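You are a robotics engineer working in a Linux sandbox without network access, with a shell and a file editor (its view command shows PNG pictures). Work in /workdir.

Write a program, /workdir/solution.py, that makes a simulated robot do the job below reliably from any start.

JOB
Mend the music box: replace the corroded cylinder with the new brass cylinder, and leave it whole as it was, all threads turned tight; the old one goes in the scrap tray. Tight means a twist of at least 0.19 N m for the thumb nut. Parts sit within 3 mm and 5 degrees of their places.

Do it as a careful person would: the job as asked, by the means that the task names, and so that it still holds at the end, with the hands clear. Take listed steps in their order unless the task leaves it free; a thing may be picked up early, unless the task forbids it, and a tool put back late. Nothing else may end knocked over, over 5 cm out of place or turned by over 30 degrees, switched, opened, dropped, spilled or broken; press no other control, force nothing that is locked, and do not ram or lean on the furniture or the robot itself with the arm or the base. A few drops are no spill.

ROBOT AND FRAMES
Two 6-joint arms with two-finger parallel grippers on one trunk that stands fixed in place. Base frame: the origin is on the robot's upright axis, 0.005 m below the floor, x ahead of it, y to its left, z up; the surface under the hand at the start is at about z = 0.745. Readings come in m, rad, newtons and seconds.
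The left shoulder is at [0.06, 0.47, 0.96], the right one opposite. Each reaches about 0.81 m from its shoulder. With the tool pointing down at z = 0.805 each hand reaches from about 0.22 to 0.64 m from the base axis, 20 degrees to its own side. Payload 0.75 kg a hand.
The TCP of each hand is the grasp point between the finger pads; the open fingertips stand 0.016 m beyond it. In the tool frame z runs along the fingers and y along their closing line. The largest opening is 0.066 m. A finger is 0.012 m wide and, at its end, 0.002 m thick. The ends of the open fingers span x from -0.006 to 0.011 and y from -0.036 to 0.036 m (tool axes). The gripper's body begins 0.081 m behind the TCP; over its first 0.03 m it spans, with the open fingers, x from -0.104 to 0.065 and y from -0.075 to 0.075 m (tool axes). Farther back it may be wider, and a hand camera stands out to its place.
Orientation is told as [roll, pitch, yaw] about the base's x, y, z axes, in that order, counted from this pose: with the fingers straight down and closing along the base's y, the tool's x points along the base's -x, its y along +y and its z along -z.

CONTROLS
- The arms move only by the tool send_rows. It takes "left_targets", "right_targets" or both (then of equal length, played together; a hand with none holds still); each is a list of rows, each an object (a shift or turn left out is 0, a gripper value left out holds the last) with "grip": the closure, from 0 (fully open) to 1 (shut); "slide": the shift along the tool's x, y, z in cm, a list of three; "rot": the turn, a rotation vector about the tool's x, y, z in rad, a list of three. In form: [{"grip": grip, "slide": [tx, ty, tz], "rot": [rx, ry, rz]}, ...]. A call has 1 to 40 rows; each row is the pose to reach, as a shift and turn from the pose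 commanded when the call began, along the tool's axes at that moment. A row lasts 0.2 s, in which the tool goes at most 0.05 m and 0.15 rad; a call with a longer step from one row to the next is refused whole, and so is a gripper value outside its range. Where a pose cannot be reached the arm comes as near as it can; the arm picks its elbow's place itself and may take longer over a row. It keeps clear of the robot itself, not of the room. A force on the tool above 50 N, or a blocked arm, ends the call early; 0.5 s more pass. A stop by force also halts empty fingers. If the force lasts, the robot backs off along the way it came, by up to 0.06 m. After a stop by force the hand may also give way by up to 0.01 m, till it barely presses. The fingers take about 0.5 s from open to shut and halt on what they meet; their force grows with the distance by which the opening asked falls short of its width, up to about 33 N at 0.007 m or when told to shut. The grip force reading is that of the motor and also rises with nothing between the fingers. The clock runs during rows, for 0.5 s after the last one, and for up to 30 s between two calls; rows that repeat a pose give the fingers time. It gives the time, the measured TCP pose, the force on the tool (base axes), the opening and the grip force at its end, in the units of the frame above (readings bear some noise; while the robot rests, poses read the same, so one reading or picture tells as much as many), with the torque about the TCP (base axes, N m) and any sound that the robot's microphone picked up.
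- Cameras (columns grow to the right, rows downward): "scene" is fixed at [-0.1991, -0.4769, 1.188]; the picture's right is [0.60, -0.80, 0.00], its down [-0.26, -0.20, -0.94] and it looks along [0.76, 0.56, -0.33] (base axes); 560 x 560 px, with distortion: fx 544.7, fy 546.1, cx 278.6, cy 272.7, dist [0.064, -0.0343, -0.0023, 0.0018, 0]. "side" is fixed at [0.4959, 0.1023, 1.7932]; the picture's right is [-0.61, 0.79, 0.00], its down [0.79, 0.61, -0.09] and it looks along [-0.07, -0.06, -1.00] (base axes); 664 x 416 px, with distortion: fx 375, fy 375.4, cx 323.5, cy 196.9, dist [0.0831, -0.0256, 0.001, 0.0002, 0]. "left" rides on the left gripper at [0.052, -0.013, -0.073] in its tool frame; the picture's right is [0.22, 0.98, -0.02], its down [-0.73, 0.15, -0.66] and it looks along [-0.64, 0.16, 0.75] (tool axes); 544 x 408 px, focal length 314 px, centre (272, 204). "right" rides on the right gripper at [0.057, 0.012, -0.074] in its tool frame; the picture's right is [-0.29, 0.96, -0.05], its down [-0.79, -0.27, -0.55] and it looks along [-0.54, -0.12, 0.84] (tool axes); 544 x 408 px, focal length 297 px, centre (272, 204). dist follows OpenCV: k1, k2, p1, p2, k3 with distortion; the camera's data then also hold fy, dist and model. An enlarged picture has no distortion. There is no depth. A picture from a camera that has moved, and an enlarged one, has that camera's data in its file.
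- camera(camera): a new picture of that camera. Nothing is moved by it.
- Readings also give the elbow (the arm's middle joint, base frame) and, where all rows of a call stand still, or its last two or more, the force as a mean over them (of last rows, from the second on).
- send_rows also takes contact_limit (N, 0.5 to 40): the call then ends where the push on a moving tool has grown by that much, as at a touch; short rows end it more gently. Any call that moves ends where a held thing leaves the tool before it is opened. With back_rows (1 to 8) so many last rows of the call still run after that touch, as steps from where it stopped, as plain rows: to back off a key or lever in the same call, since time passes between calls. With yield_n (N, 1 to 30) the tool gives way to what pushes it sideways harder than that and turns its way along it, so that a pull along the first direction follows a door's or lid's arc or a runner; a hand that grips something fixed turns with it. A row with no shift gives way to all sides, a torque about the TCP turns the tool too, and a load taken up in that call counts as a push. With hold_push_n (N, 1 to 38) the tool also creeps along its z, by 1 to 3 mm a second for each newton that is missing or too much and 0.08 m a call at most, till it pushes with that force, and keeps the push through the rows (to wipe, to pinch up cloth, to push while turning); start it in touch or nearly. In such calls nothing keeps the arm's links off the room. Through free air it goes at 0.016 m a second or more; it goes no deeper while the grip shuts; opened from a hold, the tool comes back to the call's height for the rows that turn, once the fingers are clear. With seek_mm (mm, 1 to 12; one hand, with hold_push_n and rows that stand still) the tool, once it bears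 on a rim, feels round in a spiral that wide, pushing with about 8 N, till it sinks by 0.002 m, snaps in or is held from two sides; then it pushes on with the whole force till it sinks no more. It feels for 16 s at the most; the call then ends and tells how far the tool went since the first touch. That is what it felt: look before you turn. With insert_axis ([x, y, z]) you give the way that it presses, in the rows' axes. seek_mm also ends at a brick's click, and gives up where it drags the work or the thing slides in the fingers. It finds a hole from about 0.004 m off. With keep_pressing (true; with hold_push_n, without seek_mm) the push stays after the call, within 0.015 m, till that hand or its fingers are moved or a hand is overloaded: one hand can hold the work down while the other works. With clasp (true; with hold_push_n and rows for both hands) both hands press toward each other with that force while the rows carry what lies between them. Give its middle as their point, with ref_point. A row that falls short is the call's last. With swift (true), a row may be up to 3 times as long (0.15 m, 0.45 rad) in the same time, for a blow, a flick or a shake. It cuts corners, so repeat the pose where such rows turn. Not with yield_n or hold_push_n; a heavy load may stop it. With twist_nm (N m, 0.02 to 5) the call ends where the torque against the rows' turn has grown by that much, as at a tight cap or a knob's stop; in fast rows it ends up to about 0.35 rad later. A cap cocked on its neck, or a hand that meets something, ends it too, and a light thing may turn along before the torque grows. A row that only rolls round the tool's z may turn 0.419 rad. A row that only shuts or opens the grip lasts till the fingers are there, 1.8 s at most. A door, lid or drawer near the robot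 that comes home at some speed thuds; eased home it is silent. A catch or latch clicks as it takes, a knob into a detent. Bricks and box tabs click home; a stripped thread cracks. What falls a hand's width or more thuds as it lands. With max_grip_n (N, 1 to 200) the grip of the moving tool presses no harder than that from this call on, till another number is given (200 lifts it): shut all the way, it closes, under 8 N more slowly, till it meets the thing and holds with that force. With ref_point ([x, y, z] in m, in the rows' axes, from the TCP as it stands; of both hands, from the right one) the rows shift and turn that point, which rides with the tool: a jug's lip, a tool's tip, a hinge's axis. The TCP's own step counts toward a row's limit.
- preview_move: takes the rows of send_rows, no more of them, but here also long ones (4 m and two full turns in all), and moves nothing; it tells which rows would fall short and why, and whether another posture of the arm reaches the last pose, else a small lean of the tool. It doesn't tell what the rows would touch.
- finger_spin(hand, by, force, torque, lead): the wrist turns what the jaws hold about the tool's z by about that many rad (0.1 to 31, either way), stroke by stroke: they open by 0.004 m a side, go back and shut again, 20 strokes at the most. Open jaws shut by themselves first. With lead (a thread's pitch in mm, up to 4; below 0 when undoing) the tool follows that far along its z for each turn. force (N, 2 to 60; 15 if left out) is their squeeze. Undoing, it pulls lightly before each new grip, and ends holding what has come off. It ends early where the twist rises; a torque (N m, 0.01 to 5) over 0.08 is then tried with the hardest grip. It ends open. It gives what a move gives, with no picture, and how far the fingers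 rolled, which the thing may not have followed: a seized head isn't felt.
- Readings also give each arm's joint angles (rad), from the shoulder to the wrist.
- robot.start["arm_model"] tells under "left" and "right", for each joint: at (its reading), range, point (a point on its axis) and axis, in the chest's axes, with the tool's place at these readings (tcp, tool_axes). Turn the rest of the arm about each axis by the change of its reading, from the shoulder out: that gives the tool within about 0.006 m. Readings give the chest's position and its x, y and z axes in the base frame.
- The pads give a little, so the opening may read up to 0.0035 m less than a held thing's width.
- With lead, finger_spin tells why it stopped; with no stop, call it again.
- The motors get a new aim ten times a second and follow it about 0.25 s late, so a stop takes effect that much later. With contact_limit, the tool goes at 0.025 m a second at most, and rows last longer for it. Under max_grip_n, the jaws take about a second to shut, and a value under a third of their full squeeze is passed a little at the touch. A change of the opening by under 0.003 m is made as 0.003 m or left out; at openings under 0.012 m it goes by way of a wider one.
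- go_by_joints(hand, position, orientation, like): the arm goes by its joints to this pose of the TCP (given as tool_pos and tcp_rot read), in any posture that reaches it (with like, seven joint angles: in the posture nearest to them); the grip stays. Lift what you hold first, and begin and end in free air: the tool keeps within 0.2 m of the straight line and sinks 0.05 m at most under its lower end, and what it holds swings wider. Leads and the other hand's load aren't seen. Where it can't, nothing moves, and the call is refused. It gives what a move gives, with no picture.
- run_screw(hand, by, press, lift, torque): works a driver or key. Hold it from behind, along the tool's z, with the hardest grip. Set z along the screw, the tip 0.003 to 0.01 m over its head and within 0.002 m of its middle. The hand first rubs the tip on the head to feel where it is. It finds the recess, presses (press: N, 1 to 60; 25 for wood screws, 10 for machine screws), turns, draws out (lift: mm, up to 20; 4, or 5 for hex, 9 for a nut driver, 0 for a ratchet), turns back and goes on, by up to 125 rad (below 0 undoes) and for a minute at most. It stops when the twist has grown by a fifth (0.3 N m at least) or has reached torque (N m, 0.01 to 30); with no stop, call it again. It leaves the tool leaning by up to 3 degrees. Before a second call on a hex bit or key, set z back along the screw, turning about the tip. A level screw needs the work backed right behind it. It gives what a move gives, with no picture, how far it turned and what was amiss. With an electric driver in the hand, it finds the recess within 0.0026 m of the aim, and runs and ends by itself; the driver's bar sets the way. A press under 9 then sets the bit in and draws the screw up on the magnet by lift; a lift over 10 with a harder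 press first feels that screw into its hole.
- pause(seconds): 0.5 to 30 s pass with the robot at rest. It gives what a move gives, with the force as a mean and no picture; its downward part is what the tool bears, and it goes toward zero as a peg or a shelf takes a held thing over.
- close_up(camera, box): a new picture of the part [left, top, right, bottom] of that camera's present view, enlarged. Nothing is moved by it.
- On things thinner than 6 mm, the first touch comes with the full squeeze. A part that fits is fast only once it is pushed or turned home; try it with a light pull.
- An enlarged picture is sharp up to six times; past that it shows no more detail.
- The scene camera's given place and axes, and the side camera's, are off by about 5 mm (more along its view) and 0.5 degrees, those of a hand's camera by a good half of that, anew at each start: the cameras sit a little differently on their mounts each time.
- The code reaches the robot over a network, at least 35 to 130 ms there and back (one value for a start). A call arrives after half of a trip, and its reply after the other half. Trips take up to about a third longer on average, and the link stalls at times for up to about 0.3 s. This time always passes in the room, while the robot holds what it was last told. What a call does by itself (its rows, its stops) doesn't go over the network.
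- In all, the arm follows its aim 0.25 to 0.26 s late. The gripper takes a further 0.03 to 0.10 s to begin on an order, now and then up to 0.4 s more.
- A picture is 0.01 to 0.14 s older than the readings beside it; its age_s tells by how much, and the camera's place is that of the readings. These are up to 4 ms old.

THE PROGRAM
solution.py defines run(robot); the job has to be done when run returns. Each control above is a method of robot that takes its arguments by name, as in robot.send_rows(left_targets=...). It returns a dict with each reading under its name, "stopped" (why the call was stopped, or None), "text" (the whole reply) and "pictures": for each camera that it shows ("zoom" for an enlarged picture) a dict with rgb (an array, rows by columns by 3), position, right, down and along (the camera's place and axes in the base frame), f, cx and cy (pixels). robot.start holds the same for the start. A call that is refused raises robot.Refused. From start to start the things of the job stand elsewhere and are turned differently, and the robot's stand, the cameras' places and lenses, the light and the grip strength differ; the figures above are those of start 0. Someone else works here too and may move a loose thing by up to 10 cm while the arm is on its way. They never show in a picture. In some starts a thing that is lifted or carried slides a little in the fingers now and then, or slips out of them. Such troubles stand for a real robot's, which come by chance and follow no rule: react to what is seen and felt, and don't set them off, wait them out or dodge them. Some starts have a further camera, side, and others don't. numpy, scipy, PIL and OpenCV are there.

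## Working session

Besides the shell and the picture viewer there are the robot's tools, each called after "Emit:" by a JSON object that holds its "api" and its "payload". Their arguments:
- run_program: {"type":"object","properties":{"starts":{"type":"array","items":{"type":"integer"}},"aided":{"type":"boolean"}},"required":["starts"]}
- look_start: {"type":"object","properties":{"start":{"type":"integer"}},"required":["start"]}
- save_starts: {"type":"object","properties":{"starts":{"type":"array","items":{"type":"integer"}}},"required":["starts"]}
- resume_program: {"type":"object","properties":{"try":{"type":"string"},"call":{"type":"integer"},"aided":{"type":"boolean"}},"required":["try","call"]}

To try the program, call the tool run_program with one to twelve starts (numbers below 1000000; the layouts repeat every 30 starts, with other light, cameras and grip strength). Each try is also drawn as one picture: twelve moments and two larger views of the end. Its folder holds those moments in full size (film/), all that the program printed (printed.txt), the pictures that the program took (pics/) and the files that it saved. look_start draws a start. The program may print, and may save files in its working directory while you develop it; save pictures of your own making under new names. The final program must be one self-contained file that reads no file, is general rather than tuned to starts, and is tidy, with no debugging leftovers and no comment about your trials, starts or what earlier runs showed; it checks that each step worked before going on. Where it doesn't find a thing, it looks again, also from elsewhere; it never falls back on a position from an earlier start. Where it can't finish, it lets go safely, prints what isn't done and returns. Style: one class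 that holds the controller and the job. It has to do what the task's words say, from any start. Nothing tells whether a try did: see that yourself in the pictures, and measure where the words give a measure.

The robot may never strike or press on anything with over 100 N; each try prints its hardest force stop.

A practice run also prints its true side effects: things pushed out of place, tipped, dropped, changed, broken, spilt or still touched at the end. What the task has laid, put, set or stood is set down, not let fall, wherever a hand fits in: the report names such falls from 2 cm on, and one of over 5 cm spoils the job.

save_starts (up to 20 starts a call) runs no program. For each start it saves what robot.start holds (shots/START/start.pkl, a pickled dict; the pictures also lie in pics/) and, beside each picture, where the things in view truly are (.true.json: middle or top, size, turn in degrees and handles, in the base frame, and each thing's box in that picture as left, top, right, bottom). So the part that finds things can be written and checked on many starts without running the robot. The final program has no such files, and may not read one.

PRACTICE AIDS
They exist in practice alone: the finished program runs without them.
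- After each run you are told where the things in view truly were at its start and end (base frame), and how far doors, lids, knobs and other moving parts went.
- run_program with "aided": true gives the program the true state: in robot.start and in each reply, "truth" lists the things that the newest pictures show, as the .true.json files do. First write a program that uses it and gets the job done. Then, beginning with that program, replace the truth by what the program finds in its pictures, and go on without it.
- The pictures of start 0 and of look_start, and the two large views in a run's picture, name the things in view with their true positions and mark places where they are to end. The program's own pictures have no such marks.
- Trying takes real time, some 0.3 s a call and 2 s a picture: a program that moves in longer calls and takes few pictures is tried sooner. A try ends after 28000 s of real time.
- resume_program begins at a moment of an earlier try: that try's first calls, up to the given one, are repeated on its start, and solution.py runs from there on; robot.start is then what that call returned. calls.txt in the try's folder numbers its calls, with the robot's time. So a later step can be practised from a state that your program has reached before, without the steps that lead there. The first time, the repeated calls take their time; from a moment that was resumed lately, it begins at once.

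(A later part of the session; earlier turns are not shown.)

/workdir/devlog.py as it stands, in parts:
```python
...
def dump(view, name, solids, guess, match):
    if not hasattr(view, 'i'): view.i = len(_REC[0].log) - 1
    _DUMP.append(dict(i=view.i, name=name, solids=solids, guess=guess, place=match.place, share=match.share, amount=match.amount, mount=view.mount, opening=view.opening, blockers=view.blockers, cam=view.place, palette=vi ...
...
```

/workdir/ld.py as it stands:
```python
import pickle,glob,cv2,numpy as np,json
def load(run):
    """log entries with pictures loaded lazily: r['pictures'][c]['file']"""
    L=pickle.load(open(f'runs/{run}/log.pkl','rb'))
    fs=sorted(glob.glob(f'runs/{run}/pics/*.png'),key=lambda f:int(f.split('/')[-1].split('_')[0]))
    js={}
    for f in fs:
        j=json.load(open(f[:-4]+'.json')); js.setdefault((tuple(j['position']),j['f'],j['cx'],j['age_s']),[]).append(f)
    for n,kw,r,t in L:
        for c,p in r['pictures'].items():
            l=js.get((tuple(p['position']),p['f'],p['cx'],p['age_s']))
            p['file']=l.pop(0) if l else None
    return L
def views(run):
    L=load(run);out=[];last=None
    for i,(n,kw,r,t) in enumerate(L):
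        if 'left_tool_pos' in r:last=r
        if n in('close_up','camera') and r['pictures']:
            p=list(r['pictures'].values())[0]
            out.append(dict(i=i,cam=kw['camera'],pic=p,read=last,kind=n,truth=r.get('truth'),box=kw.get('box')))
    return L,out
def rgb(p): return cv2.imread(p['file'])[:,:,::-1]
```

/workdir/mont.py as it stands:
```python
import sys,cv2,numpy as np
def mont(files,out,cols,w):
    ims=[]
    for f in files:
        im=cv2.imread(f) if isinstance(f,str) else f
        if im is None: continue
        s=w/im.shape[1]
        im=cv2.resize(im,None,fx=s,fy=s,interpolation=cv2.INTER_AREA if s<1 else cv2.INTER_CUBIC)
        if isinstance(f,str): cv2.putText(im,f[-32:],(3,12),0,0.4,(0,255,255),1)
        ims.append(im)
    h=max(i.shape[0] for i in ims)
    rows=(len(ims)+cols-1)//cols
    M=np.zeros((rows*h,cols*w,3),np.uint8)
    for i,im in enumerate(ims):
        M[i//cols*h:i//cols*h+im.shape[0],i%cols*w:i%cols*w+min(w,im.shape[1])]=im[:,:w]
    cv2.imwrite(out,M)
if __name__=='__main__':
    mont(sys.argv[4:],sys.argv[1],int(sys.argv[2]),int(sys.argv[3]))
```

Emit:
{"api": "run_program", "payload": {"starts": [121,122,123,126,128,129,130,132,139,124,131,135], "aided": true}}

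```text
start 121: the program ran to its end; ended at 4265 s after 1717 calls; force stops 0; side effects: mb worn on the floor; mb worn was dropped, not set down; picture: runs/020_start121/film.png
truly, at the start (base frame, m): music box middle [0.39, -0.132, 0.777], turned -105.0 degrees; brass cylinder middle [0.33, -0.38, 0.766], turned -94.0 degrees; bearing bridge middle [0.408, -0.137, 0.815], turned -105.0 degrees; thumb nut middle [0.436, -0.068, 0.819], turned 46.0 degrees; thumb nut middle [0.397, -0.211, 0.819], turned -23.0 degrees; corroded cylinder middle [0.39, -0.132, 0.8], turned -105.0 degrees; scrap top [0.402, 0.121, 0.734], turned -107.0 degrees; cylinder holder middle [0.33, -0.38, 0.751], turned -94.0 degrees; scrap tray middle [0.402, 0.121, 0.744], turned -107.0 degrees
truly, at the end (base frame, m): music box middle [0.388, -0.133, 0.777], turned -106.0 degrees; brass cylinder middle [0.33, -0.38, 0.766], turned -94.0 degrees; bearing bridge middle [0.505, -0.177, 0.741], turned -91.0 degrees; thumb nut middle [0.499, -0.311, 0.741], turned 41.0 degrees; thumb nut middle [0.448, -0.369, 0.741], turned -154.0 degrees; corroded cylinder middle [0.066, 0.369, 0.006], turned 124.0 degrees; scrap top [0.402, 0.121, 0.734], turned -107.0 degrees; cylinder holder middle [0.33, -0.38, 0.751], turned -94.0 degrees
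.2 -89.6]
Trouble: the corroded cylinder isn't to be found
!  @ 1576 scrap corroded cylinder
!  search corroded cylinder @ 1581
!  make out corro 0.20 [429.4 100.5 767.3|10.2 -20.8 -105.6]
!  make out corro 0.00 [0.0 0.0 0.0|0.0 0.0 0.0]
!  make out corro 0.71 [342.5 -107.7 773.1|-2.6 2.6 -104.0]
!  make out corro 0.31 [591.9 -13.0 747.2|1.6 1.5 -85.2]
!  make out corro 0.45 [594.7 -33.6 742.1|-1.6 -1.1 -86.2]
!  make out corro 0.49 [605.8 -208.2 736.6|18.2 -23.2 -84.1]
!  make out corro 0.18 [335.3 -76.6 816.7|8.5 8.9 -107.9]
!  make out corro 0.00 [0.0 0.0 0.0|0.0 0.0 0.0]
!  make out corro 0.23 [344.3 -124.0 808.3|-5.8 11.7 -104.1]
Trouble: the corroded cylinder isn't to be found
!  @ 1703 scrap corroded cylinder
Not done: scrap the corroded cylinder
Not done: put in the brass cylinder
Not done: put in the bridge
Not done: fasten the left thumb nut
Not done: fasten the right thumb nut
real 4199 s, cpu 1251 s, rss 526 MB

start 122: the program ran to its end; ended at 2592 s after 1592 calls; force stops 0; side effects: none; picture: runs/020_start122/film.png
truly, at the start (base frame, m): music box middle [0.364, -0.039, 0.795], turned -103.0 degrees; brass cylinder middle [0.355, -0.296, 0.784], turned -98.0 degrees; bearing bridge middle [0.383, -0.043, 0.833], turned -103.0 degrees; thumb nut middle [0.409, 0.027, 0.837], turned -103.0 degrees; thumb nut middle [0.375, -0.118, 0.839], turned -149.0 degrees; corroded cylinder middle [0.364, -0.039, 0.819], turned -103.0 degrees; scrap top [0.419, 0.24, 0.752], turned -99.0 degrees; cylinder holder middle [0.355, -0.296, 0.769], turned -98.0 degrees; scrap tray middle [0.419, 0.24, 0.761], turned -99.0 degrees
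truly, at the end (base frame, m): music box middle [0.36, -0.037, 0.795], turned -102.0 degrees; brass cylinder middle [0.361, -0.036, 0.819], turned -102.0 degrees; bearing bridge middle [0.379, -0.041, 0.833], turned -102.0 degrees; thumb nut middle [0.404, 0.03, 0.837], turned 64.0 degrees; thumb nut middle [0.372, -0.116, 0.837], turned -18.0 degrees; corroded cylinder middle [0.421, 0.237, 0.767], turned -99.0 degrees; scrap top [0.419, 0.24, 0.752], turned -99.0 degrees; lantern crank middle [0.415, -0.674, 0.764], turned to -0.0 degrees (shut 0.0, open 360.0); cylinder holder middle [0.354, -0.296, 0.769], turned -98.0 degrees; scrap tray middle [0.419, 0.24, 0.761], turned -99.0 degrees
truly, parts that move: lantern crank turns from 0 (shut) to 360 (open) degrees: -0 at the start, -0 to -0 on the way, -0 at the end; lantern switch turns from 0 (shut) to 24 (open) degrees: -0 at the start, -0 to -0 on the way, -0 at the end
Trouble: INJECTED slip
!  @ 582 take_off bridge
Trouble: INJECTED slip
!  @ 585 take_off bridge
!  search bridge @ 590
!  make out bridg 4.34 [354.8 -39.5 822.8|-0.4 -1.5 -104.9]
Trouble: the bridge isn't where it was
!  @ 764 put_in bridge
!  search bridge @ 773
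!  make out bridg 6.44 [576.1 -395.6 748.3|1.0 0.1 48.1]
!  tight 0.33
!  tight 0.35
real 2949 s, cpu 243 s, rss 560 MB

start 123: the program ran to its end; ended at 2534 s after 1576 calls; force stops 0; side effects: none; picture: runs/020_start123/film.png
truly, at the start (base frame, m): music box middle [0.412, -0.003, 0.777], turned -97.0 degrees; brass cylinder middle [0.4, -0.248, 0.767], turned 91.0 degrees; bearing bridge middle [0.429, -0.006, 0.81], turned -97.0 degrees; thumb nut middle [0.445, 0.059, 0.814], turned -97.0 degrees; thumb nut middle [0.429, -0.072, 0.815], turned -116.0 degrees; corroded cylinder middle [0.412, -0.003, 0.797], turned -97.0 degrees; scrap top [0.433, 0.303, 0.739], turned -81.0 degrees; cylinder holder middle [0.4, -0.248, 0.753], turned -89.0 degrees; scrap tray middle [0.433, 0.303, 0.749], turned -81.0 degrees
truly, at the end (base frame, m): music box middle [0.409, -0.003, 0.777], turned -98.0 degrees; brass cylinder middle [0.409, -0.002, 0.797], turned 81.0 degrees; bearing bridge middle [0.426, -0.005, 0.81], turned -98.0 degrees; thumb nut middle [0.443, 0.059, 0.814], turned 85.0 degrees; thumb nut middle [0.424, -0.072, 0.814], turned -94.0 degrees; corroded cylinder middle [0.434, 0.303, 0.753], turned -81.0 degrees; scrap top [0.433, 0.303, 0.739], turned -81.0 degrees; lantern crank middle [0.454, -0.706, 0.764], turned to -0.0 degrees (shut 0.0, open 360.0); scrap tray middle [0.433, 0.303, 0.749], turned -81.0 degrees; cylinder holder middle [0.396, -0.248, 0.753], turned -89.0 degrees
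truly, parts that move: lantern crank turns from 0 (shut) to 360 (open) degrees: -0 at the start, -0 to -0 on the way, -0 at the end
Trouble: INJECTED slip
!  @ 616 scrap corroded cylinder
!  search corroded cylinder @ 621
!  make out corro 4.23 [411.3 -1.5 796.2|1.6 -1.7 -98.9]
Trouble: INJECTED slip
!  @ 702 put_in brass cylinder
!  search brass cylinder @ 708
!  make out brass 1.06 [401.0 -245.5 767.5|2.5 -0.6 -89.3]
!  tight 0.35
!  tight 0.36
real 2751 s, cpu 185 s, rss 356 MB

start 126: the program ran to its end; ended at 2312 s after 1190 calls; force stops 2, the hardest at 57 N; side effects: mb bridge is still touched; picture: runs/020_start126/film.png
truly, at the start (base frame, m): music box middle [0.428, 0.026, 0.781], turned -74.0 degrees; brass cylinder middle [0.436, -0.226, 0.771], turned -105.0 degrees; bearing bridge middle [0.445, 0.03, 0.815], turned -74.0 degrees; thumb nut middle [0.434, 0.096, 0.819], turned -1.0 degrees; thumb nut middle [0.471, -0.031, 0.819], turned 41.0 degrees; corroded cylinder middle [0.428, 0.026, 0.802], turned -74.0 degrees; scrap top [0.438, 0.311, 0.743], turned -112.0 degrees; scrap tray middle [0.438, 0.311, 0.753], turned -112.0 degrees; cylinder holder middle [0.436, -0.226, 0.758], turned -105.0 degrees; music box leaflet middle [0.734, 0.129, 0.872], turned -94.0 degrees
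truly, at the end (base frame, m): music box middle [0.424, 0.016, 0.781], turned -77.0 degrees; brass cylinder middle [0.436, -0.226, 0.771], turned -105.0 degrees; bearing bridge middle [0.268, 0.281, 0.781], turned -98.0 degrees; thumb nut middle [0.594, 0.394, 0.749], turned 129.0 degrees; thumb nut middle [0.536, -0.275, 0.749], turned 127.0 degrees; corroded cylinder middle [0.423, 0.017, 0.802], turned -77.0 degrees; scrap top [0.463, 0.305, 0.743], turned -108.0 degrees; scrap tray middle [0.463, 0.305, 0.753], turned -108.0 degrees; lantern crank middle [0.61, -0.615, 0.759], turned to -0.0 degrees (shut 0.0, open 360.0); cylinder holder middle [0.436, -0.226, 0.758], turned -105.0 degrees
truly, parts that move: lantern crank turns from 0 (shut) to 360 (open) degrees: -0 at the start, -0 to -0 on the way, -0 at the end; lantern switch turns from 0 (shut) to 24 (open) degrees: -0 at the start, -0 to -0 on the way, -0 at the end
 fingers missed the bridge
!  @ 859 take_off bridge
Trouble: the left arm can't reach
!  @ 860 take_off bridge
!  search bridge @ 934
!  make out bridg 5.77 [360.0 386.5 747.9|98.0 -135.9 -22.5]
Trouble:  2 (left hand): the force on the tool passed its limit at 57 N (the readings are from after the stop); 
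!  @ 989 take_off bridge
Trouble:  2 (left hand): the force on the tool passed its limit at 56 N (the readings are from after the stop); 
!  @ 1029 take_off bridge
Trouble: the bridge has slipped
!  @ 1089 take_off bridge
Trouble: the bridge doesn't come to rest where it should
!  @ 1109 take_off bridge
Trouble: the bridge doesn't come to rest where it should
!  @ 1129 take_off bridge
Not done: take off the bridge
Not done: scrap the corroded cylinder
Not done: put in the brass cylinder
Not done: put in the bridge
Not done: fasten the left thumb nut
Not done: fasten the right thumb nut
real 2348 s, cpu 292 s, rss 423 MB

start 128: the program ran to its end; ended at 2414 s after 1473 calls; force stops 0; side effects: none; picture: runs/020_start128/film.png
truly, at the start (base frame, m): music box middle [0.376, -0.057, 0.774], turned -45.0 degrees; brass cylinder middle [0.501, -0.266, 0.764], turned 93.0 degrees; bearing bridge middle [0.389, -0.044, 0.808], turned -45.0 degrees; thumb nut middle [0.347, 0.008, 0.812], turned -45.0 degrees; thumb nut middle [0.442, -0.086, 0.813], turned -38.0 degrees; corroded cylinder middle [0.376, -0.057, 0.795], turned -45.0 degrees; scrap top [0.378, 0.253, 0.736], turned -80.0 degrees; scrap tray middle [0.378, 0.253, 0.746], turned -80.0 degrees; cylinder holder middle [0.501, -0.266, 0.75], turned -87.0 degrees
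truly, at the end (base frame, m): music box middle [0.374, -0.056, 0.774], turned -45.0 degrees; brass cylinder middle [0.374, -0.056, 0.795], turned 135.0 degrees; bearing bridge middle [0.386, -0.044, 0.808], turned -45.0 degrees; thumb nut middle [0.344, 0.009, 0.812], turned -48.0 degrees; thumb nut middle [0.439, -0.085, 0.812], turned 31.0 degrees; corroded cylinder middle [0.377, 0.24, 0.75], turned 101.0 degrees; scrap top [0.378, 0.253, 0.736], turned -80.0 degrees; scrap tray middle [0.378, 0.253, 0.746], turned -80.0 degrees; cylinder holder middle [0.5, -0.266, 0.75], turned -87.0 degrees
truly, parts that move: lantern crank turns from 0 (shut) to 360 (open) degrees: -0 at the start, -0 to -0 on the way, -0 at the end; lantern switch turns from 0 (shut) to 24 (open) degrees: -0 at the start, -0 to -0 on the way, -0 at the end
Trouble: INJECTED slip
!  @ 483 take_off right thumb nut
!  search right thumb nut @ 488
!  make out right 1.25 [430.6 -125.5 773.5|0.8 -0.2 -18.3]
Trouble: INJECTED slip
!  @ 548 take_off right thumb nut
!  search right thumb nut @ 553
!  make out right 2.40 [397.4 -235.1 732.1|1.1 0.2 0.0]
!  peck left thumb nut 3 [-0.2 0.9 4.0|-0.2 -0.8 -0.2]
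!  tight 0.35
!  tight 0.34
real 2639 s, cpu 197 s, rss 343 MB

start 129: the program ran to its end; ended at 2517 s after 1584 calls; force stops 0; side effects: none; picture: runs/020_start129/film.png
truly, at the start (base frame, m): music box middle [0.471, -0.122, 0.791], turned -90.0 degrees; brass cylinder middle [0.324, -0.228, 0.78], turned -95.0 degrees; bearing bridge middle [0.49, -0.122, 0.829], turned -90.0 degrees; thumb nut middle [0.499, -0.047, 0.833], turned -90.0 degrees; thumb nut middle [0.499, -0.196, 0.833], turned -90.0 degrees; corroded cylinder middle [0.471, -0.122, 0.814], turned -90.0 degrees; scrap top [0.392, 0.245, 0.748], turned -87.0 degrees; cylinder holder middle [0.324, -0.228, 0.764], turned -95.0 degrees; scrap tray middle [0.392, 0.245, 0.758], turned -87.0 degrees; music box leaflet middle [0.698, 0.06, 0.877], turned -95.0 degrees
truly, at the end (base frame, m): music box middle [0.464, -0.122, 0.791], turned -88.0 degrees; brass cylinder middle [0.464, -0.121, 0.814], turned -88.0 degrees; bearing bridge middle [0.484, -0.121, 0.829], turned -88.0 degrees; thumb nut middle [0.49, -0.047, 0.833], turned 136.0 degrees; thumb nut middle [0.494, -0.195, 0.833], turned -78.0 degrees; corroded cylinder middle [0.392, 0.242, 0.763], turned -87.0 degrees; scrap top [0.392, 0.245, 0.748], turned -87.0 degrees; lantern crank middle [0.483, -0.666, 0.77], turned to -0.0 degrees (shut 0.0, open 360.0); scrap tray middle [0.392, 0.245, 0.758], turned -87.0 degrees; cylinder holder middle [0.324, -0.228, 0.764], turned -95.0 degrees
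truly, parts that move: lantern crank turns from 0 (shut) to 360 (open) degrees: -0 at the start, -0 to -0 on the way, -0 at the end; lantern switch turns from 0 (shut) to 24 (open) degrees: -0 at the start, -0 to -0 on the way, -0 at the end
Trouble: INJECTED slip
!  @ 180 take_off left thumb nut
!  tight 0.36
Trouble: INJECTED slip
!  @ 1247 fasten right thumb nut
!  search right thumb nut @ 1253
!  make out right 2.59 [570.3 -305.0 741.5|1.1 -0.9 0.7]
!  tight 0.35
real 2763 s, cpu 173 s, rss 489 MB

start 130: the program ran to its end; ended at 2423 s after 1516 calls; force stops 0; side effects: none; picture: runs/020_start130/film.png
truly, at the start (base frame, m): music box middle [0.443, -0.147, 0.791], turned -34.0 degrees; brass cylinder middle [0.403, -0.395, 0.779], turned -85.0 degrees; bearing bridge middle [0.454, -0.131, 0.83], turned -34.0 degrees; thumb nut middle [0.396, -0.081, 0.835], turned -1.0 degrees; thumb nut middle [0.522, -0.166, 0.835], turned 126.0 degrees; corroded cylinder middle [0.443, -0.147, 0.815], turned -34.0 degrees; scrap top [0.506, 0.089, 0.747], turned -114.0 degrees; cylinder holder middle [0.403, -0.395, 0.764], turned -85.0 degrees; scrap tray middle [0.506, 0.089, 0.757], turned -114.0 degrees
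truly, at the end (base frame, m): music box middle [0.438, -0.152, 0.791], turned -32.0 degrees; brass cylinder middle [0.439, -0.152, 0.815], turned -32.0 degrees; bearing bridge middle [0.449, -0.136, 0.83], turned -32.0 degrees; thumb nut middle [0.389, -0.087, 0.834], turned 163.0 degrees; thumb nut middle [0.519, -0.168, 0.834], turned 106.0 degrees; corroded cylinder middle [0.504, 0.088, 0.763], turned -115.0 degrees; scrap top [0.507, 0.089, 0.747], turned -114.0 degrees; cylinder holder middle [0.4, -0.395, 0.764], turned -85.0 degrees
truly, parts that move: lantern crank turns from 0 (shut) to 360 (open) degrees: -0 at the start, -0 to -0 on the way, -0 at the end; lantern switch turns from 0 (shut) to 24 (open) degrees: -0 at the start, -0 to -0 on the way, -0 at the end
!  tight 0.34
!  tight 0.34
real 2780 s, cpu 145 s, rss 612 MB

start 132: the program ran to its end; ended at 2879 s after 1766 calls; force stops 0; side effects: none; picture: runs/020_start132/film.png
truly, at the start (base frame, m): music box middle [0.506, 0.147, 0.773], turned -14.0 degrees; brass cylinder middle [0.547, -0.14, 0.763], turned -81.0 degrees; bearing bridge middle [0.51, 0.163, 0.807], turned -14.0 degrees; thumb nut middle [0.448, 0.187, 0.811], turned -177.0 degrees; thumb nut middle [0.577, 0.155, 0.811], turned -14.0 degrees; corroded cylinder middle [0.506, 0.147, 0.794], turned -14.0 degrees; scrap top [0.473, 0.388, 0.736], turned -97.0 degrees; scrap tray middle [0.473, 0.388, 0.746], turned -97.0 degrees; cylinder holder middle [0.547, -0.14, 0.75], turned -81.0 degrees; music box leaflet middle [0.762, 0.367, 0.864], turned -76.0 degrees
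truly, at the end (base frame, m): music box middle [0.503, 0.159, 0.773], turned -8.0 degrees; brass cylinder middle [0.504, 0.159, 0.794], turned -8.0 degrees; bearing bridge middle [0.506, 0.175, 0.807], turned -8.0 degrees; thumb nut middle [0.441, 0.193, 0.811], turned -17.0 degrees; thumb nut middle [0.573, 0.175, 0.811], turned -46.0 degrees; corroded cylinder middle [0.476, 0.386, 0.75], turned -97.0 degrees; scrap tray middle [0.473, 0.388, 0.746], turned -97.0 degrees
truly, parts that move: lantern switch turns from 0 (shut) to 24 (open) degrees: -0 at the start, -0 to -0 on the way, -0 at the end
Trouble: INJECTED slip
!  @ 529 take_off right thumb nut
!  search right thumb nut @ 534
!  make out right 2.05 [575.5 159.9 806.8|-0.9 -3.0 0.0]
Trouble: INJECTED slip
!  @ 673 take_off right thumb nut
!  search right thumb nut @ 678
!  make out right 2.75 [543.1 178.3 821.5|0.1 -179.6 1.5]
!  search right thumb nut @ 751
!  make out right 3.04 [323.0 173.7 745.9|-52.8 78.7 59.0]
!  search right thumb nut @ 830
!  make out right 2.95 [320.6 213.4 733.1|-1.0 -1.8 0.0]
!  tight 0.38
!  tight 0.36
real 3063 s, cpu 258 s, rss 352 MB

start 139: the program ran to its end; ended at 2550 s after 1549 calls; force stops 0; side effects: none; picture: runs/020_start139/film.png
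truly, at the start (base frame, m): music box middle [0.398, 0.133, 0.793], turned -61.0 degrees; brass cylinder middle [0.474, -0.137, 0.782], turned -62.0 degrees; bearing bridge middle [0.415, 0.142, 0.83], turned -61.0 degrees; thumb nut middle [0.387, 0.21, 0.835], turned 47.0 degrees; thumb nut middle [0.458, 0.082, 0.836], turned 122.0 degrees; corroded cylinder middle [0.399, 0.133, 0.816], turned -61.0 degrees; scrap top [0.291, 0.391, 0.75], turned -89.0 degrees; cylinder holder middle [0.474, -0.137, 0.767], turned -62.0 degrees; scrap tray middle [0.291, 0.391, 0.76], turned -89.0 degrees; music box leaflet middle [0.678, 0.433, 0.879], turned -72.0 degrees
truly, at the end (base frame, m): music box middle [0.395, 0.137, 0.793], turned -59.0 degrees; brass cylinder middle [0.396, 0.136, 0.816], turned -59.0 degrees; bearing bridge middle [0.412, 0.146, 0.83], turned -59.0 degrees; thumb nut middle [0.381, 0.214, 0.834], turned -6.0 degrees; thumb nut middle [0.456, 0.088, 0.834], turned -126.0 degrees; corroded cylinder middle [0.293, 0.387, 0.766], turned -89.0 degrees; scrap top [0.291, 0.391, 0.75], turned -89.0 degrees; scrap tray middle [0.291, 0.391, 0.76], turned -89.0 degrees; music box leaflet middle [0.678, 0.433, 0.879], turned -72.0 degrees
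truly, parts that move: lantern crank turns from 0 (shut) to 360 (open) degrees: -0 at the start, -0 to -0 on the way, -0 at the end
Trouble: INJECTED slip
!  @ 663 put_in brass cylinder
!  search brass cylinder @ 668
!  make out brass 4.33 [357.9 -41.6 763.7|-0.0 -16.6 175.4]
Trouble: INJECTED slip
!  @ 808 fasten left thumb nut
!  search left thumb nut @ 813
!  make out left  2.62 [480.3 269.7 744.9|-0.5 -2.4 2.3]
!  tight 0.36
!  tight 0.40
real 2802 s, cpu 222 s, rss 379 MB

start 124: the program ran to its end; ended at 2827 s after 1893 calls; force stops 0; side effects: none; picture: runs/020_start124/film.png
truly, at the start (base frame, m): music box middle [0.575, -0.173, 0.784], turned -113.0 degrees; brass cylinder middle [0.478, -0.388, 0.774], turned -76.0 degrees; bearing bridge middle [0.591, -0.18, 0.819], turned -113.0 degrees; thumb nut middle [0.626, -0.12, 0.823], turned -113.0 degrees; thumb nut middle [0.572, -0.247, 0.824], turned -120.0 degrees; corroded cylinder middle [0.575, -0.173, 0.806], turned -113.0 degrees; scrap top [0.515, 0.173, 0.744], turned -126.0 degrees; cylinder holder middle [0.478, -0.388, 0.759], turned -76.0 degrees; scrap tray middle [0.515, 0.173, 0.754], turned -126.0 degrees
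truly, at the end (base frame, m): music box middle [0.576, -0.169, 0.784], turned -113.0 degrees; brass cylinder middle [0.576, -0.169, 0.806], turned -113.0 degrees; bearing bridge middle [0.593, -0.177, 0.819], turned -113.0 degrees; thumb nut middle [0.627, -0.116, 0.823], turned 132.0 degrees; thumb nut middle [0.573, -0.243, 0.823], turned -18.0 degrees; corroded cylinder middle [0.512, 0.175, 0.759], turned -126.0 degrees; scrap top [0.515, 0.173, 0.744], turned -126.0 degrees; cylinder holder middle [0.476, -0.388, 0.759], turned -76.0 degrees; lantern crank middle [0.516, -0.788, 0.758], turned to -0.0 degrees (shut 0.0, open 360.0)
truly, parts that move: lantern crank turns from 0 (shut) to 360 (open) degrees: -0 at the start, -0 to -0 on the way, -0 at the end
Trouble: INJECTED slip
!  @ 632 take_off right thumb nut
!  search right thumb nut @ 637
!  make out right 2.20 [477.3 -132.8 741.6|0.4 -0.8 2.0]
Trouble: INJECTED slip
!  @ 702 take_off bridge
!  search bridge @ 707
!  make out bridg 6.50 [630.2 -337.3 740.0|-0.4 1.9 -139.1]
!  peck left thumb nut 3 [-2.2 -0.0 14.0|0.5 0.9 -0.4]
!  peck left thumb nut 4 [-4.0 -0.0 14.1|0.7 0.9 -0.5]
!  peck left thumb nut 5 [-2.4 -0.4 14.0|0.4 0.5 0.4]
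!  peck left thumb nut 6 [-4.1 1.7 14.2|0.6 0.9 -0.4]
!  peck left thumb nut 7 [-1.8 -2.5 15.0|0.3 0.5 0.1]
!  peck left thumb nut 8 [-2.4 0.9 14.2|0.8 0.7 -0.2]
Trouble: the music box isn't where it was
!  @ 1087 fasten left thumb nut
!  tight 0.36
!  tight 0.34
real 3149 s, cpu 265 s, rss 427 MB

start 131: the program ran to its end; ended at 2745 s after 1640 calls; force stops 0; side effects: none; picture: runs/020_start131/film.png
truly, at the start (base frame, m): music box middle [0.427, -0.01, 0.794], turned -65.0 degrees; brass cylinder middle [0.327, -0.273, 0.782], turned -110.0 degrees; bearing bridge middle [0.444, -0.002, 0.832], turned -65.0 degrees; thumb nut middle [0.421, 0.069, 0.836], turned -65.0 degrees; thumb nut middle [0.484, -0.065, 0.836], turned 92.0 degrees; corroded cylinder middle [0.427, -0.01, 0.817], turned -65.0 degrees; scrap top [0.389, 0.269, 0.751], turned -85.0 degrees; cylinder holder middle [0.327, -0.273, 0.767], turned -110.0 degrees; scrap tray middle [0.389, 0.269, 0.762], turned -85.0 degrees; music box leaflet middle [0.676, 0.007, 0.879], turned -96.0 degrees
truly, at the end (base frame, m): music box middle [0.425, -0.013, 0.794], turned -66.0 degrees; brass cylinder middle [0.426, -0.012, 0.817], turned -66.0 degrees; bearing bridge middle [0.444, -0.006, 0.831], turned -66.0 degrees; thumb nut middle [0.42, 0.066, 0.836], turned -88.0 degrees; thumb nut middle [0.482, -0.07, 0.836], turned -66.0 degrees; corroded cylinder middle [0.387, 0.265, 0.766], turned -85.0 degrees; scrap top [0.389, 0.269, 0.751], turned -85.0 degrees; lantern crank middle [0.476, -0.613, 0.773], turned to -0.0 degrees (shut 0.0, open 360.0); cylinder holder middle [0.327, -0.273, 0.767], turned -110.0 degrees; scrap tray middle [0.389,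 0.269, 0.762], turned -85.0 degrees
truly, parts that move: lantern crank turns from 0 (shut) to 360 (open) degrees: -0 at the start, -0 to -0 on the way, -0 at the end; lantern switch turns from 0 (shut) to 24 (open) degrees: -0 at the start, -0 to -0 on the way, -0 at the end
!  search left thumb nut @ 323
!  make out left  2.65 [625.9 303.6 746.7|-0.2 -1.7 0.0]
Trouble: INJECTED slip
!  @ 778 put_in bridge
!  search bridge @ 783
!  make out bridg 6.72 [549.1 276.8 746.8|-0.4 -0.9 99.3]
Trouble: INJECTED slip
!  @ 872 fasten left thumb nut
!  search left thumb nut @ 878
!  make out left  2.55 [621.4 307.0 744.9|0.2 -0.9 -0.0]
!  tight 0.34
!  tight 0.41
real 3043 s, cpu 241 s, rss 404 MB

start 135: the program ran to its end; ended at 2916 s after 1762 calls; force stops 0; side effects: none; picture: runs/020_start135/film.png
truly, at the start (base frame, m): music box middle [0.351, -0.124, 0.794], turned -91.0 degrees; brass cylinder middle [0.341, -0.396, 0.782], turned -104.0 degrees; bearing bridge middle [0.37, -0.124, 0.831], turned -91.0 degrees; thumb nut middle [0.38, -0.051, 0.837], turned -49.0 degrees; thumb nut middle [0.377, -0.199, 0.837], turned 137.0 degrees; corroded cylinder middle [0.351, -0.124, 0.817], turned -91.0 degrees; scrap top [0.375, 0.172, 0.751], turned -86.0 degrees; cylinder holder middle [0.341, -0.396, 0.767], turned -104.0 degrees; scrap tray middle [0.375, 0.172, 0.76], turned -86.0 degrees; music box leaflet middle [0.696, 0.061, 0.88], turned -72.0 degrees
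truly, at the end (base frame, m): music box middle [0.345, -0.125, 0.794], turned -92.0 degrees; brass cylinder middle [0.345, -0.126, 0.817], turned -92.0 degrees; bearing bridge middle [0.365, -0.126, 0.831], turned -92.0 degrees; thumb nut middle [0.376, -0.052, 0.835], turned -77.0 degrees; thumb nut middle [0.371, -0.2, 0.835], turned 50.0 degrees; corroded cylinder middle [0.367, 0.169, 0.766], turned -86.0 degrees; scrap top [0.375, 0.172, 0.751], turned -86.0 degrees; cylinder holder middle [0.341, -0.397, 0.767], turned -103.0 degrees
truly, parts that move: lantern crank turns from 0 (shut) to 360 (open) degrees: -0 at the start, -0 to -0 on the way, -0 at the end; lantern switch turns from 0 (shut) to 24 (open) degrees: -0 at the start, -0 to -0 on the way, -0 at the end
!  search right thumb nut @ 505
!  make out right 2.39 [568.7 -286.5 747.2|0.5 -1.2 0.0]
Trouble: INJECTED slip
!  @ 562 take_off bridge
!  search bridge @ 567
!  make out bridg 5.22 [427.2 -186.9 757.2|-8.6 11.0 -90.6]
!  search left thumb nut @ 785
!  make out left  2.55 [380.8 -462.0 750.4|44.5 39.4 -105.7]
Trouble: INJECTED slip
!  @ 818 fasten left thumb nut
!  search left thumb nut @ 824
!  make out left  2.22 [507.2 -410.2 758.2|42.9 84.5 -41.4]
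!  peck left thumb nut 3 [0.6 0.4 6.7|0.2 0.2 0.2]
!  tight 0.37
!  tight 0.35
real 3185 s, cpu 279 s, rss 465 MB
```

```bash
cd /workdir && cat > ev.sh <<'E'
#!/bin/bash
# ev.sh run from_pattern n : event list
grep -n "Trouble:\|STEP\|^!\|^pick\|^rest\|^plan\|^righting\|^fit\|^set down\|^hand over\|rests" runs/$1/out.txt | grep -v "raise\|RuntimeErr" | sed -n "/$2/,\$p" | head -$3 | cut -c1-130
E
chmod +x ev.sh; ./ev.sh 020_start121 "STEP scrap" 12;  f=runs/020_start121/out.txt; n=$(grep -n "STEP scrap" $f | head -1 | cut -d: -f1); sed -n "$n,\$p" $f | grep "^   T" | head -12 | grep -o "corro([^)]*)" | tr '\n' ' '; echo; ./ev.sh 020_start126 "STEP take_off bridge" 60
```

```text
428:STEP scrap corroded cylinder @ 684
429:plan corroded cylinder ["12.0 ['right a19 w31 spin -180 lean 0.0', 'left a-19 w31 spin -180 lean 0.0']"]
430:pick corroded cylinder
441:hand over corroded cylinder
443:Trouble: INJECTED slip
444:!  @ 699 scrap corroded cylinder
470:!  search corroded cylinder @ 704
477:!  make out corro 0.15 [428.1 87.3 761.9|-7.7 -1.6 -109.3]
481:!  make out corro 0.16 [481.0 -90.8 803.6|-45.7 -18.9 -99.9]
485:!  make out corro 0.30 [590.4 -46.9 752.7|-9.5 9.9 -85.1]
496:!  make out corro 0.79 [612.6 -195.6 721.8|-3.8 -2.8 -88.0]
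500:!  make out corro 0.41 [603.3 -195.3 742.4|1.1 -5.8 -86.3]
corro(388,-133,800 y-106 t0) corro(388,-133,800 y-106 t0) corro(385,-134,824 y-106 t1) corro(66,369,6 y124 t72) corro(66,369,6 y124 t72) corro(66,369,6 y124 t72) corro(66,369,6 y124 t72) corro(66,369,6 y124 t72) corro(66,369,6 y124 t72) corro(66,369,6 y124 t72) corro(66,369,6 y124 t72) 
534:STEP take_off bridge @ 742
541:righting bridge 1.9 left a0 w8 spin -180 lean -0.3
542:pick bridge
553:rest bridge [560.0 215.0 741.4|0.0 0.0 63.3]
554:set down bridge
555:Trouble: INJECTED slip
556:!  @ 782 take_off bridge
586:!  search bridge @ 787
593:!  make out bridg 6.30 [465.9 89.0 747.5|84.1 145.2 25.8]
598:STEP take_off bridge @ 811
605:righting bridge 71.3 left a0 w35 spin 90 lean -2.8
606:pick bridge
613:Trouble: the fingers missed the bridge
614:!  @ 859 take_off bridge
633:Trouble: the left arm can't reach
634:!  @ 860 take_off bridge
654:STEP take_off bridge @ 870
661:righting bridge 142.8 left a73 w15 spin 90 lean -2.4
662:pick bridge
671:rest bridge [340.0 395.0 752.8|67.6 -88.4 -75.6]
672:set down bridge
684:   rests [-0.5 -0.5 -2.7|-0.3 0.2 -0.4]
685:!  search bridge @ 934
692:!  make out bridg 5.77 [360.0 386.5 747.9|98.0 -135.9 -22.5]
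697:STEP take_off bridge @ 959
704:righting bridge 64.6 left a0 w35 spin 90 lean -2.7
705:pick bridge
711:Trouble: stopped in row 2 (left hand): the force on the tool passed its limit at 57 N (the readings are from after the stop); 
712:!  @ 989 take_off bridge
746:STEP take_off bridge @ 998
767:righting bridge 64.7 left a0 w35 spin 90 lean -2.7
768:pick bridge
782:Trouble: stopped in row 2 (left hand): the force on the tool passed its limit at 56 N (the readings are from after the stop); 
783:!  @ 1029 take_off bridge
817:STEP take_off bridge @ 1038
838:righting bridge 64.6 left a0 w35 spin 90 lean -2.7
839:pick bridge
871:rest bridge [590.0 465.0 754.4|-0.1 147.6 99.1]
872:set down bridge
879:Trouble: the bridge has slipped
880:!  @ 1089 take_off bridge
906:STEP take_off bridge @ 1094
907:rest bridge [320.0 205.0 754.4|94.2 -72.2 -50.7]
908:set down bridge
936:Trouble: the bridge doesn't come to rest where it should
937:!  @ 1109 take_off bridge
960:STEP take_off bridge @ 1114
961:rest bridge [310.0 375.0 752.2|71.6 -103.6 -68.9]
962:set down bridge
990:Trouble: the bridge doesn't come to rest where it should
991:!  @ 1129 take_off bridge
1012:rest bridge [510.0 475.0 753.8|112.5 -28.6 -20.2]
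1013:set down bridge
1044:rest bridge [340.0 495.0 755.5|70.2 -108.4 -73.0]
1045:set down bridge
1076:rest bridge [310.0 275.0 753.2|81.9 -93.1 -61.8]
1077:set down bridge
```

```bash
cd /workdir && export OMP_NUM_THREADS=1 OPENBLAS_NUM_THREADS=1 && python3 - <<'E'
import pickle
D=pickle.load(open('runs/020_start126/dump.pkl','rb'))
print([(d['i'],round(float(d['share']),2)) for d in D if d['name']=='bridge' and d['i']>780])
E
f=runs/020_start126/out.txt; sed -n '606,613p;633,650p' $f | grep -v "^   T\|^    \|File" | cut -c1-160; grep -n "^   T" $f | sed -n '/^5[5-9][0-9]:/,$p' | grep -o "^[0-9]*:\|beari([^)]*)" | paste - - | awk '{k=$2$3$4; if(k!=p)print; p=k}' | tr '\n' ' '
```

```text
[(806, 0.71), (810, 0.74), (835, 0.64), (837, 0.5), (869, 0.63), (894, 0.51), (896, 0.49), (915, 0.51), (920, 0.64), (954, 0.64), (958, 0.67), (982, 0.73), (984, 0.52), (997, 0.68), (1021, 0.73), (1023, 0.48), (1037, 0.66), (1061, 0.73), (1063, 0.47), (1083, 0.38), (1088, 0.22), (1096, 0.3), (1116, 0.29), (1134, 0.25), (1153, 0.3), (1172, 0.3)]
pick bridge
   see bridge q 0.64 n 111 [0.9 0.8 1.3|0.4 -0.1 0.2]
   see bridge q 0.50 n 62 [-0.8 1.7 0.3|0.2 0.2 -0.3]
   settle 19 [0.8 0.2 -10.9|0.4 0.5 0.1] -> [-3.1 3.0 -11.2|1.1 1.9 0.4]
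   grip 0.0 of 35.7
Trouble: the fingers missed the bridge
Trouble: the left arm can't reach
!  @ 860 take_off bridge
Traceback (most recent call last):
RuntimeError: the left arm can't reach
551:	beari(440,22,840 y-77 t1) 587:	beari(482,99,743 y120 t162) 609:	beari(481,97,749 y120 t180) 632:	652: beari(480,99,747 y118 t175)	655: beari(480,99,747 y118 t175)	656: beari(480,99,747 y118 t175)	657: beari(480,99,747 y118 t175)	658: beari(480,99,747 y118 t175)	659: beari(480,99,747 y118 t175)	660: beari(480,99,747 y118 t175)	663: beari(480,99,747 y118 t175)	665: beari(480,99,747 y118 t175)	669: beari(479,102,774 y117 t176)	673: beari(332,398,811 y-106 t111)	686: beari(341,394,743 y-109 t162)	687: beari(341,394,743 y-109 t162)	689: beari(341,394,743 y-109 t162)	690: beari(341,394,743 y-109 t162)	693: beari(341,394,743 y-109 t162)	695: beari(341,394,743 y-109 t162)	698: beari(341,394,743 y-109 t162)	699: beari(341,394,743 y-109 t162)	700: beari(341,394,743 y-109 t162)	701: beari(341,394,743 y-109 t162)	702: beari(341,394,743 y-109 t162)	703: beari(341,394,743 y-109 t162)	706: beari(341,394,743 y-109 t162)	708: beari(351,391,749 y-108 t179)	710: 736:	737: 738:	739: 740:	741: 742:	743: 744:	beari(368,392,743 y-107 t162) 747:	748: 749:	750: beari(368,392,743 y-107 t162)	751: 752:	753: beari(368,392,743 y-107 t162)	754: 755:	756: beari(368,392,743 y-107 t162)	757: 758:	759: 760:	beari(368,392,743 y-107 t162) 761:	762: 763:	beari(368,392,743 y-107 t162) 764:	765: 766:	beari(368,392,743 y-107 t162) 769:	770: 771:	772: beari(368,392,743 y-107 t162)	774: 775:	beari(377,388,749 y-109 t179) 777:	778: 779:	780: 781:	807: 808:	809: 810:	811: 812:	813: 814:	815: beari(387,385,743 y-109 t162)	818: 819:	820: 821:	beari(387,385,743 y-109 t162) 822:	823: 824:	beari(387,385,743 y-109 t162) 825:	826: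 827:	beari(387,385,743 y-109 t162) 828:	829: 830:	831: beari(387,385,743 y-109 t162)	832: 833:	834: beari(387,385,743 y-109 t162)	835: 836:	837: beari(387,385,743 y-109 t162)	840: 841:	842: 843:	beari(387,385,743 y-109 t162) 845:	846: beari(397,382,753 y-110 t170)	848: 849:	850: 851:	852: 853:	854: 855:	856: 857:	858: 859:	860: 861:	862: 863:	864: 866:	868: 869:	beari(352,394,778 y-110 t0) 873:	874: 875:	876: 877:	beari(591,500,836 y178 t51) 901:	902: 903:	904: 905:	909: 910:	911: beari(279,195,833 y-76 t45)	913: 914:	916: 918:	920: 922:	924: 926:	928: 930:	932: 934:	955: 956:	957: 958:	959: 963:	964: 965:	beari(270,389,832 y-111 t45) 967:	968: 970:	972: 974:	976: 978:	980: 982:	984: 986:	988: 1009:	1010: 1011:	1014: 1015:	1016: beari(490,436,833 y-30 t45)	1018: 1019:	1021: 1023:	1025: 1027:	1029: 1031:	1033: 1035:	1037: 1039:	1040: 1041:	1042: 1043:	1046: 1047:	1048: beari(301,510,836 y-115 t45)	1050: 1051:	1053: 1055:	1057: 1059:	1061: 1063:	1065: 1067:	1069: 1071:	1072: 1073:	1074: 1075:	1078: 1079:	1080: beari(268,281,833 y-99 t45)	1082: 1083:	1085: 1087:	1089: 1091:	1093: 1095:	1097: 1099:	1101: 1103:	1105: 1106:	 
```

```bash
cd /workdir && export OMP_NUM_THREADS=1 OPENBLAS_NUM_THREADS=1 && python3 ov.py 020_start126 v/a.png 3 480 835 837 915 984 1083 1088; ls runs/020_start126/film
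```

```text
00_0s.png
01_51s.png
02_132s.png
03_205s.png
04_332s.png
05_518s.png
06_807s.png
07_1060s.png
08_1304s.png
09_1526s.png
10_1883s.png
11_2312s.png
```

View /workdir/v/a.png

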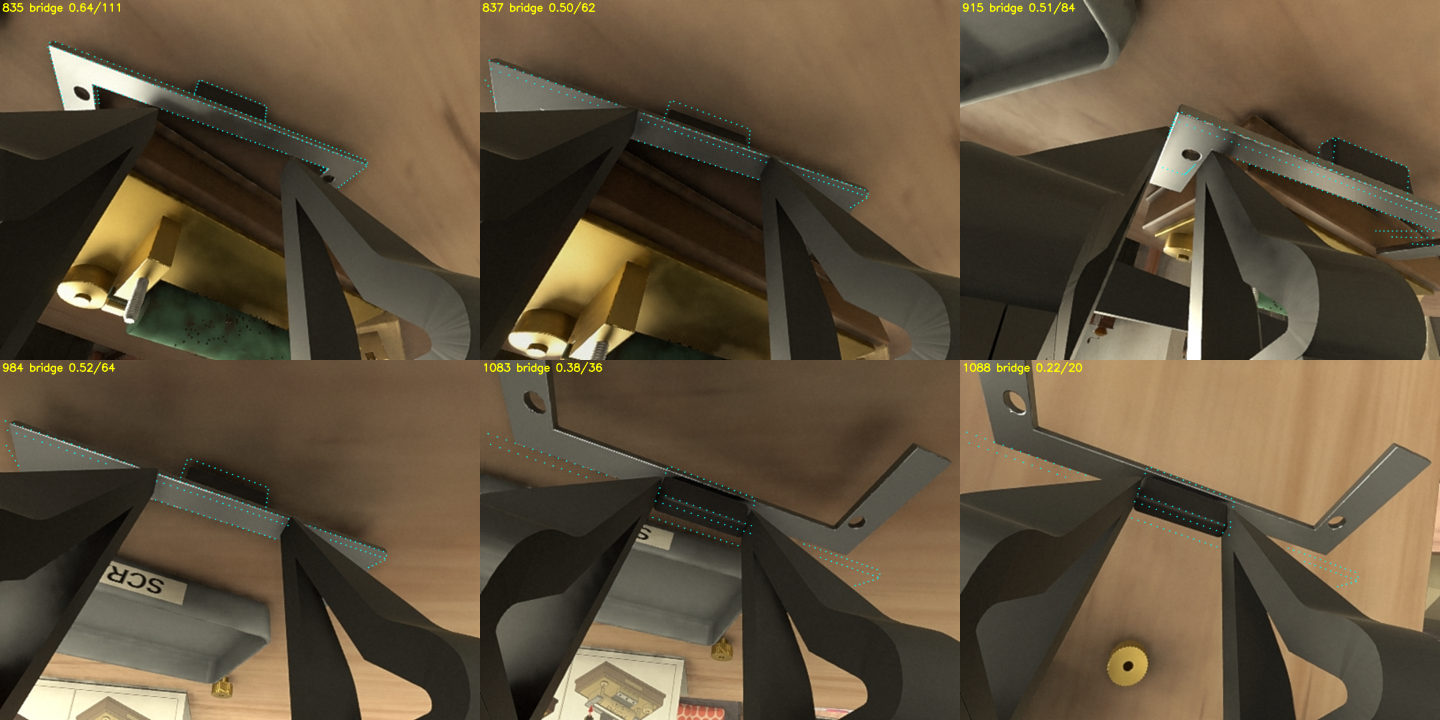

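```bash
cd /workdir && f=runs/020_start124/out.txt; n=$(grep -n "^fit left thumb" $f | head -1 | cut -d: -f1); sed -n "$((n-10)),$((n+135))p" $f | grep -v "^   T\|lower\|learn" | cut -c1-130 | head -48; sed -n "$((n)),$((n+60))p" $f | grep "lower\|peck" | cut -c1-100 | head -24
```

```text
plan left thumb nut ["8.2 ['right a0 w24 spin 0 lean 0.5']"]
pick left thumb nut
   see left thumb nut q 0.67 n 45 [0.6 -1.2 0.1|-0.0 -0.0 0.0]
   see left thumb nut q 0.66 n 47 [0.1 0.2 0.3|-0.0 -0.0 -0.0]
   settle 8 [0.0 0.6 -3.9|0.3 0.3 -0.3] -> [0.4 0.9 0.8|0.8 0.3 -0.1]
   grip 23.6 of 24.6
   see left thumb nut q 0.44 n 24 [-0.5 0.0 -0.1|-0.0 0.5 -0.0]
fit left thumb nut
   see left thumb nut q 0.54 n 30 [0.2 -0.1 -0.3|-0.3 -0.0 0.0]
   see left thumb nut q 0.57 n 32 [0.1 0.1 0.0|-0.0 -0.3 -0.0]
   settle 5 [-1.5 -1.1 -0.4|-0.4 0.5 -0.6] -> [-0.3 0.3 -0.5|0.0 0.1 0.0]
   see left thumb nut q 0.56 n 30 [0.1 -0.0 -0.1|0.0 0.2 0.0]
   peck left thumb nut 0 [-2.9 2.6 14.7|0.7 0.5 0.5]
   see left thumb nut q 0.57 n 32 [0.1 -0.1 -0.2|-0.1 0.3 0.0]
   settle 12 [1.8 1.0 3.3|0.5 -0.7 -0.0] -> [0.6 0.7 1.5|0.4 -0.4 -0.3]
   see left thumb nut q 0.55 n 31 [-0.2 0.0 0.0|0.0 1.0 0.0]
   peck left thumb nut 1 [-0.1 1.0 14.4|-0.2 -0.5 0.0]
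   see left thumb nut q 0.56 n 32 [-0.2 0.0 0.1|0.1 0.4 -0.0]
   settle 9 [0.3 -1.4 4.0|0.3 -0.3 0.4] -> [-0.7 -0.5 -0.3|-0.0 -0.1 0.2]
   see left thumb nut q 0.57 n 32 [-0.2 0.0 0.1|0.0 0.1 0.0]
   peck left thumb nut 2 [0.5 -0.7 13.2|0.2 0.3 -0.4]
   see left thumb nut q 0.58 n 33 [-0.1 0.0 0.1|-0.0 0.1 -0.0]
   settle 6 [-0.1 0.3 2.0|0.3 -0.1 -0.2] -> [0.2 0.5 1.5|0.6 -0.1 0.1]
   see left thumb nut q 0.56 n 32 [-0.0 0.1 0.0|0.1 0.1 -0.0]
!  peck left thumb nut 3 [-2.2 -0.0 14.0|0.5 0.9 -0.4]
   see left thumb nut q 0.58 n 33 [-0.1 -0.0 0.0|-0.0 0.1 -0.0]
   settle 7 [0.5 0.8 -0.8|0.1 -0.0 -0.8] -> [-0.6 -0.3 -0.9|0.0 0.3 -0.2]
   see left thumb nut q 0.57 n 31 [0.0 0.0 0.1|-0.0 -0.1 -0.0]
!  peck left thumb nut 4 [-4.0 -0.0 14.1|0.7 0.9 -0.5]
   see left thumb nut q 0.59 n 34 [-0.1 -0.0 0.0|-0.0 -0.0 0.0]
   settle 3 [1.0 -0.6 1.6|0.0 0.2 0.5] -> [0.4 0.1 -1.4|0.4 0.4 -0.2]
   see left thumb nut q 0.57 n 33 [-0.1 -0.0 0.1|-0.0 0.1 -0.0]
!  peck left thumb nut 5 [-2.4 -0.4 14.0|0.4 0.5 0.4]
   see left thumb nut q 0.55 n 32 [-0.1 0.0 0.0|0.0 0.1 0.0]
   settle 6 [-0.4 1.4 0.3|0.2 -0.1 -0.4] -> [-0.6 0.2 1.9|-0.1 0.4 0.1]
   see left thumb nut q 0.56 n 31 [-0.0 -0.0 -0.0|-0.0 0.0 0.0]
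!  peck left thumb nut 6 [-4.1 1.7 14.2|0.6 0.9 -0.4]
   see left thumb nut q 0.58 n 34 [-0.0 0.0 0.0|-0.0 -0.0 0.0]
   settle 11 [-0.6 0.7 2.7|-0.0 0.1 0.2] -> [0.7 0.6 1.4|0.3 0.1 0.1]
   see left thumb nut q 0.58 n 34 [0.0 0.0 -0.0|0.0 -0.0 -0.0]
!  peck left thumb nut 7 [-1.8 -2.5 15.0|0.3 0.5 0.1]
   see left thumb nut q 0.58 n 34 [-0.0 -0.0 -0.0|0.0 0.1 -0.0]
   settle 7 [-0.6 0.7 0.0|0.2 -0.4 -0.4] -> [0.0 0.7 1.2|0.2 -0.3 -0.3]
   see left thumb nut q 0.58 n 34 [-0.0 0.0 0.0|-0.0 -0.0 0.0]
!  peck left thumb nut 8 [-2.4 0.9 14.2|0.8 0.7 -0.2]
   see left thumb nut q 0.56 n 33 [-0.0 -0.0 0.0|0.0 -0.0 -0.0]
   settle 1 [0.7 1.1 0.9|0.1 -0.1 -0.6] -> [-0.5 0.0 -0.4|-0.2 0.2 -0.2]
      lower [-0.6 0.7 -12.7|-0.1 0.4 0.0] held 0.0 [-4.9 -3.4  0.3]
      lower [-0.6 0.7 -11.5|0.0 0.4 -0.0] held 1.3 [-9.1 -6.   1.6]
      lower [-0.6 0.7 -11.4|0.0 0.4 -0.0] held 3.7 [-11.6  -5.6   4.7]
      lower [-0.7 0.5 -11.3|0.0 0.4 -0.0] held 6.1 [-13.4  -8.4   7.5]
      lower [-2.8 -1.2 -11.7|-0.4 1.1 0.1] held 9.0 [-3.3 -2.6  6.4]
   peck left thumb nut 0 [-2.9 2.6 14.7|0.7 0.5 0.5]
      lower [-0.0 0.2 -12.6|0.1 0.1 -0.3] held -3.0 [4.2 2.3 1. ]
      lower [-0.8 -0.4 -11.6|-0.1 0.2 0.2] held -1.5 [-0.7 -1.8  1.6]
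      lower [-1.1 -0.3 -11.3|-0.2 0.3 0.2] held 0.7 [1.5 1.7 8.7]
      lower [-1.2 0.0 -11.3|-0.1 0.4 -0.0] held 3.2 [-2.6 -1.5  7.9]
      lower [-1.2 0.0 -11.3|-0.0 0.5 -0.1] held 5.7 [ 0.4  0.  10. ]
   peck left thumb nut 1 [-0.1 1.0 14.4|-0.2 -0.5 0.0]
      lower [-1.4 -1.1 -15.7|-0.0 0.3 -0.1] held -1.7 [0.8 0.5 2.8]
      lower [-1.5 -1.1 -15.8|-0.0 0.3 -0.1] held 0.8 [ 0.  -0.4  0.7]
      lower [0.2 0.1 -10.8|0.2 0.1 -0.3] held 0.0 [5.5 4.2 1.2]
      lower [-0.1 -0.4 -11.1|-0.1 0.3 -0.3] held 2.8 [-2.9 -2.2  1.5]
      lower [-1.9 -1.2 -11.1|-0.6 0.8 0.0] held 5.4 [3.1 1.8 2.6]
      lower [-2.2 -1.3 -11.1|-0.7 1.0 0.1] held 7.8 [9.  5.1 4.2]
      lower [-0.1 0.1 -10.0|-0.1 0.4 0.2] held 9.2 [3.3 2.  0.7]
   peck left thumb nut 2 [0.5 -0.7 13.2|0.2 0.3 -0.4]
      lower [-0.4 -2.3 -14.3|0.1 0.4 -0.1] held -1.3 [-0.7 -0.6  2.1]
      lower [-0.5 -3.3 -13.4|-0.4 0.6 0.0] held 0.2 [3.1 3.4 2.1]
      lower [-0.4 -3.1 -11.7|-0.4 0.7 -0.1] held 0.0 [9.4 6.9 5.1]
      lower [-0.3 -2.9 -11.7|-0.1 0.8 -0.6] held 2.5 [10.1  6.7  6.2]
```

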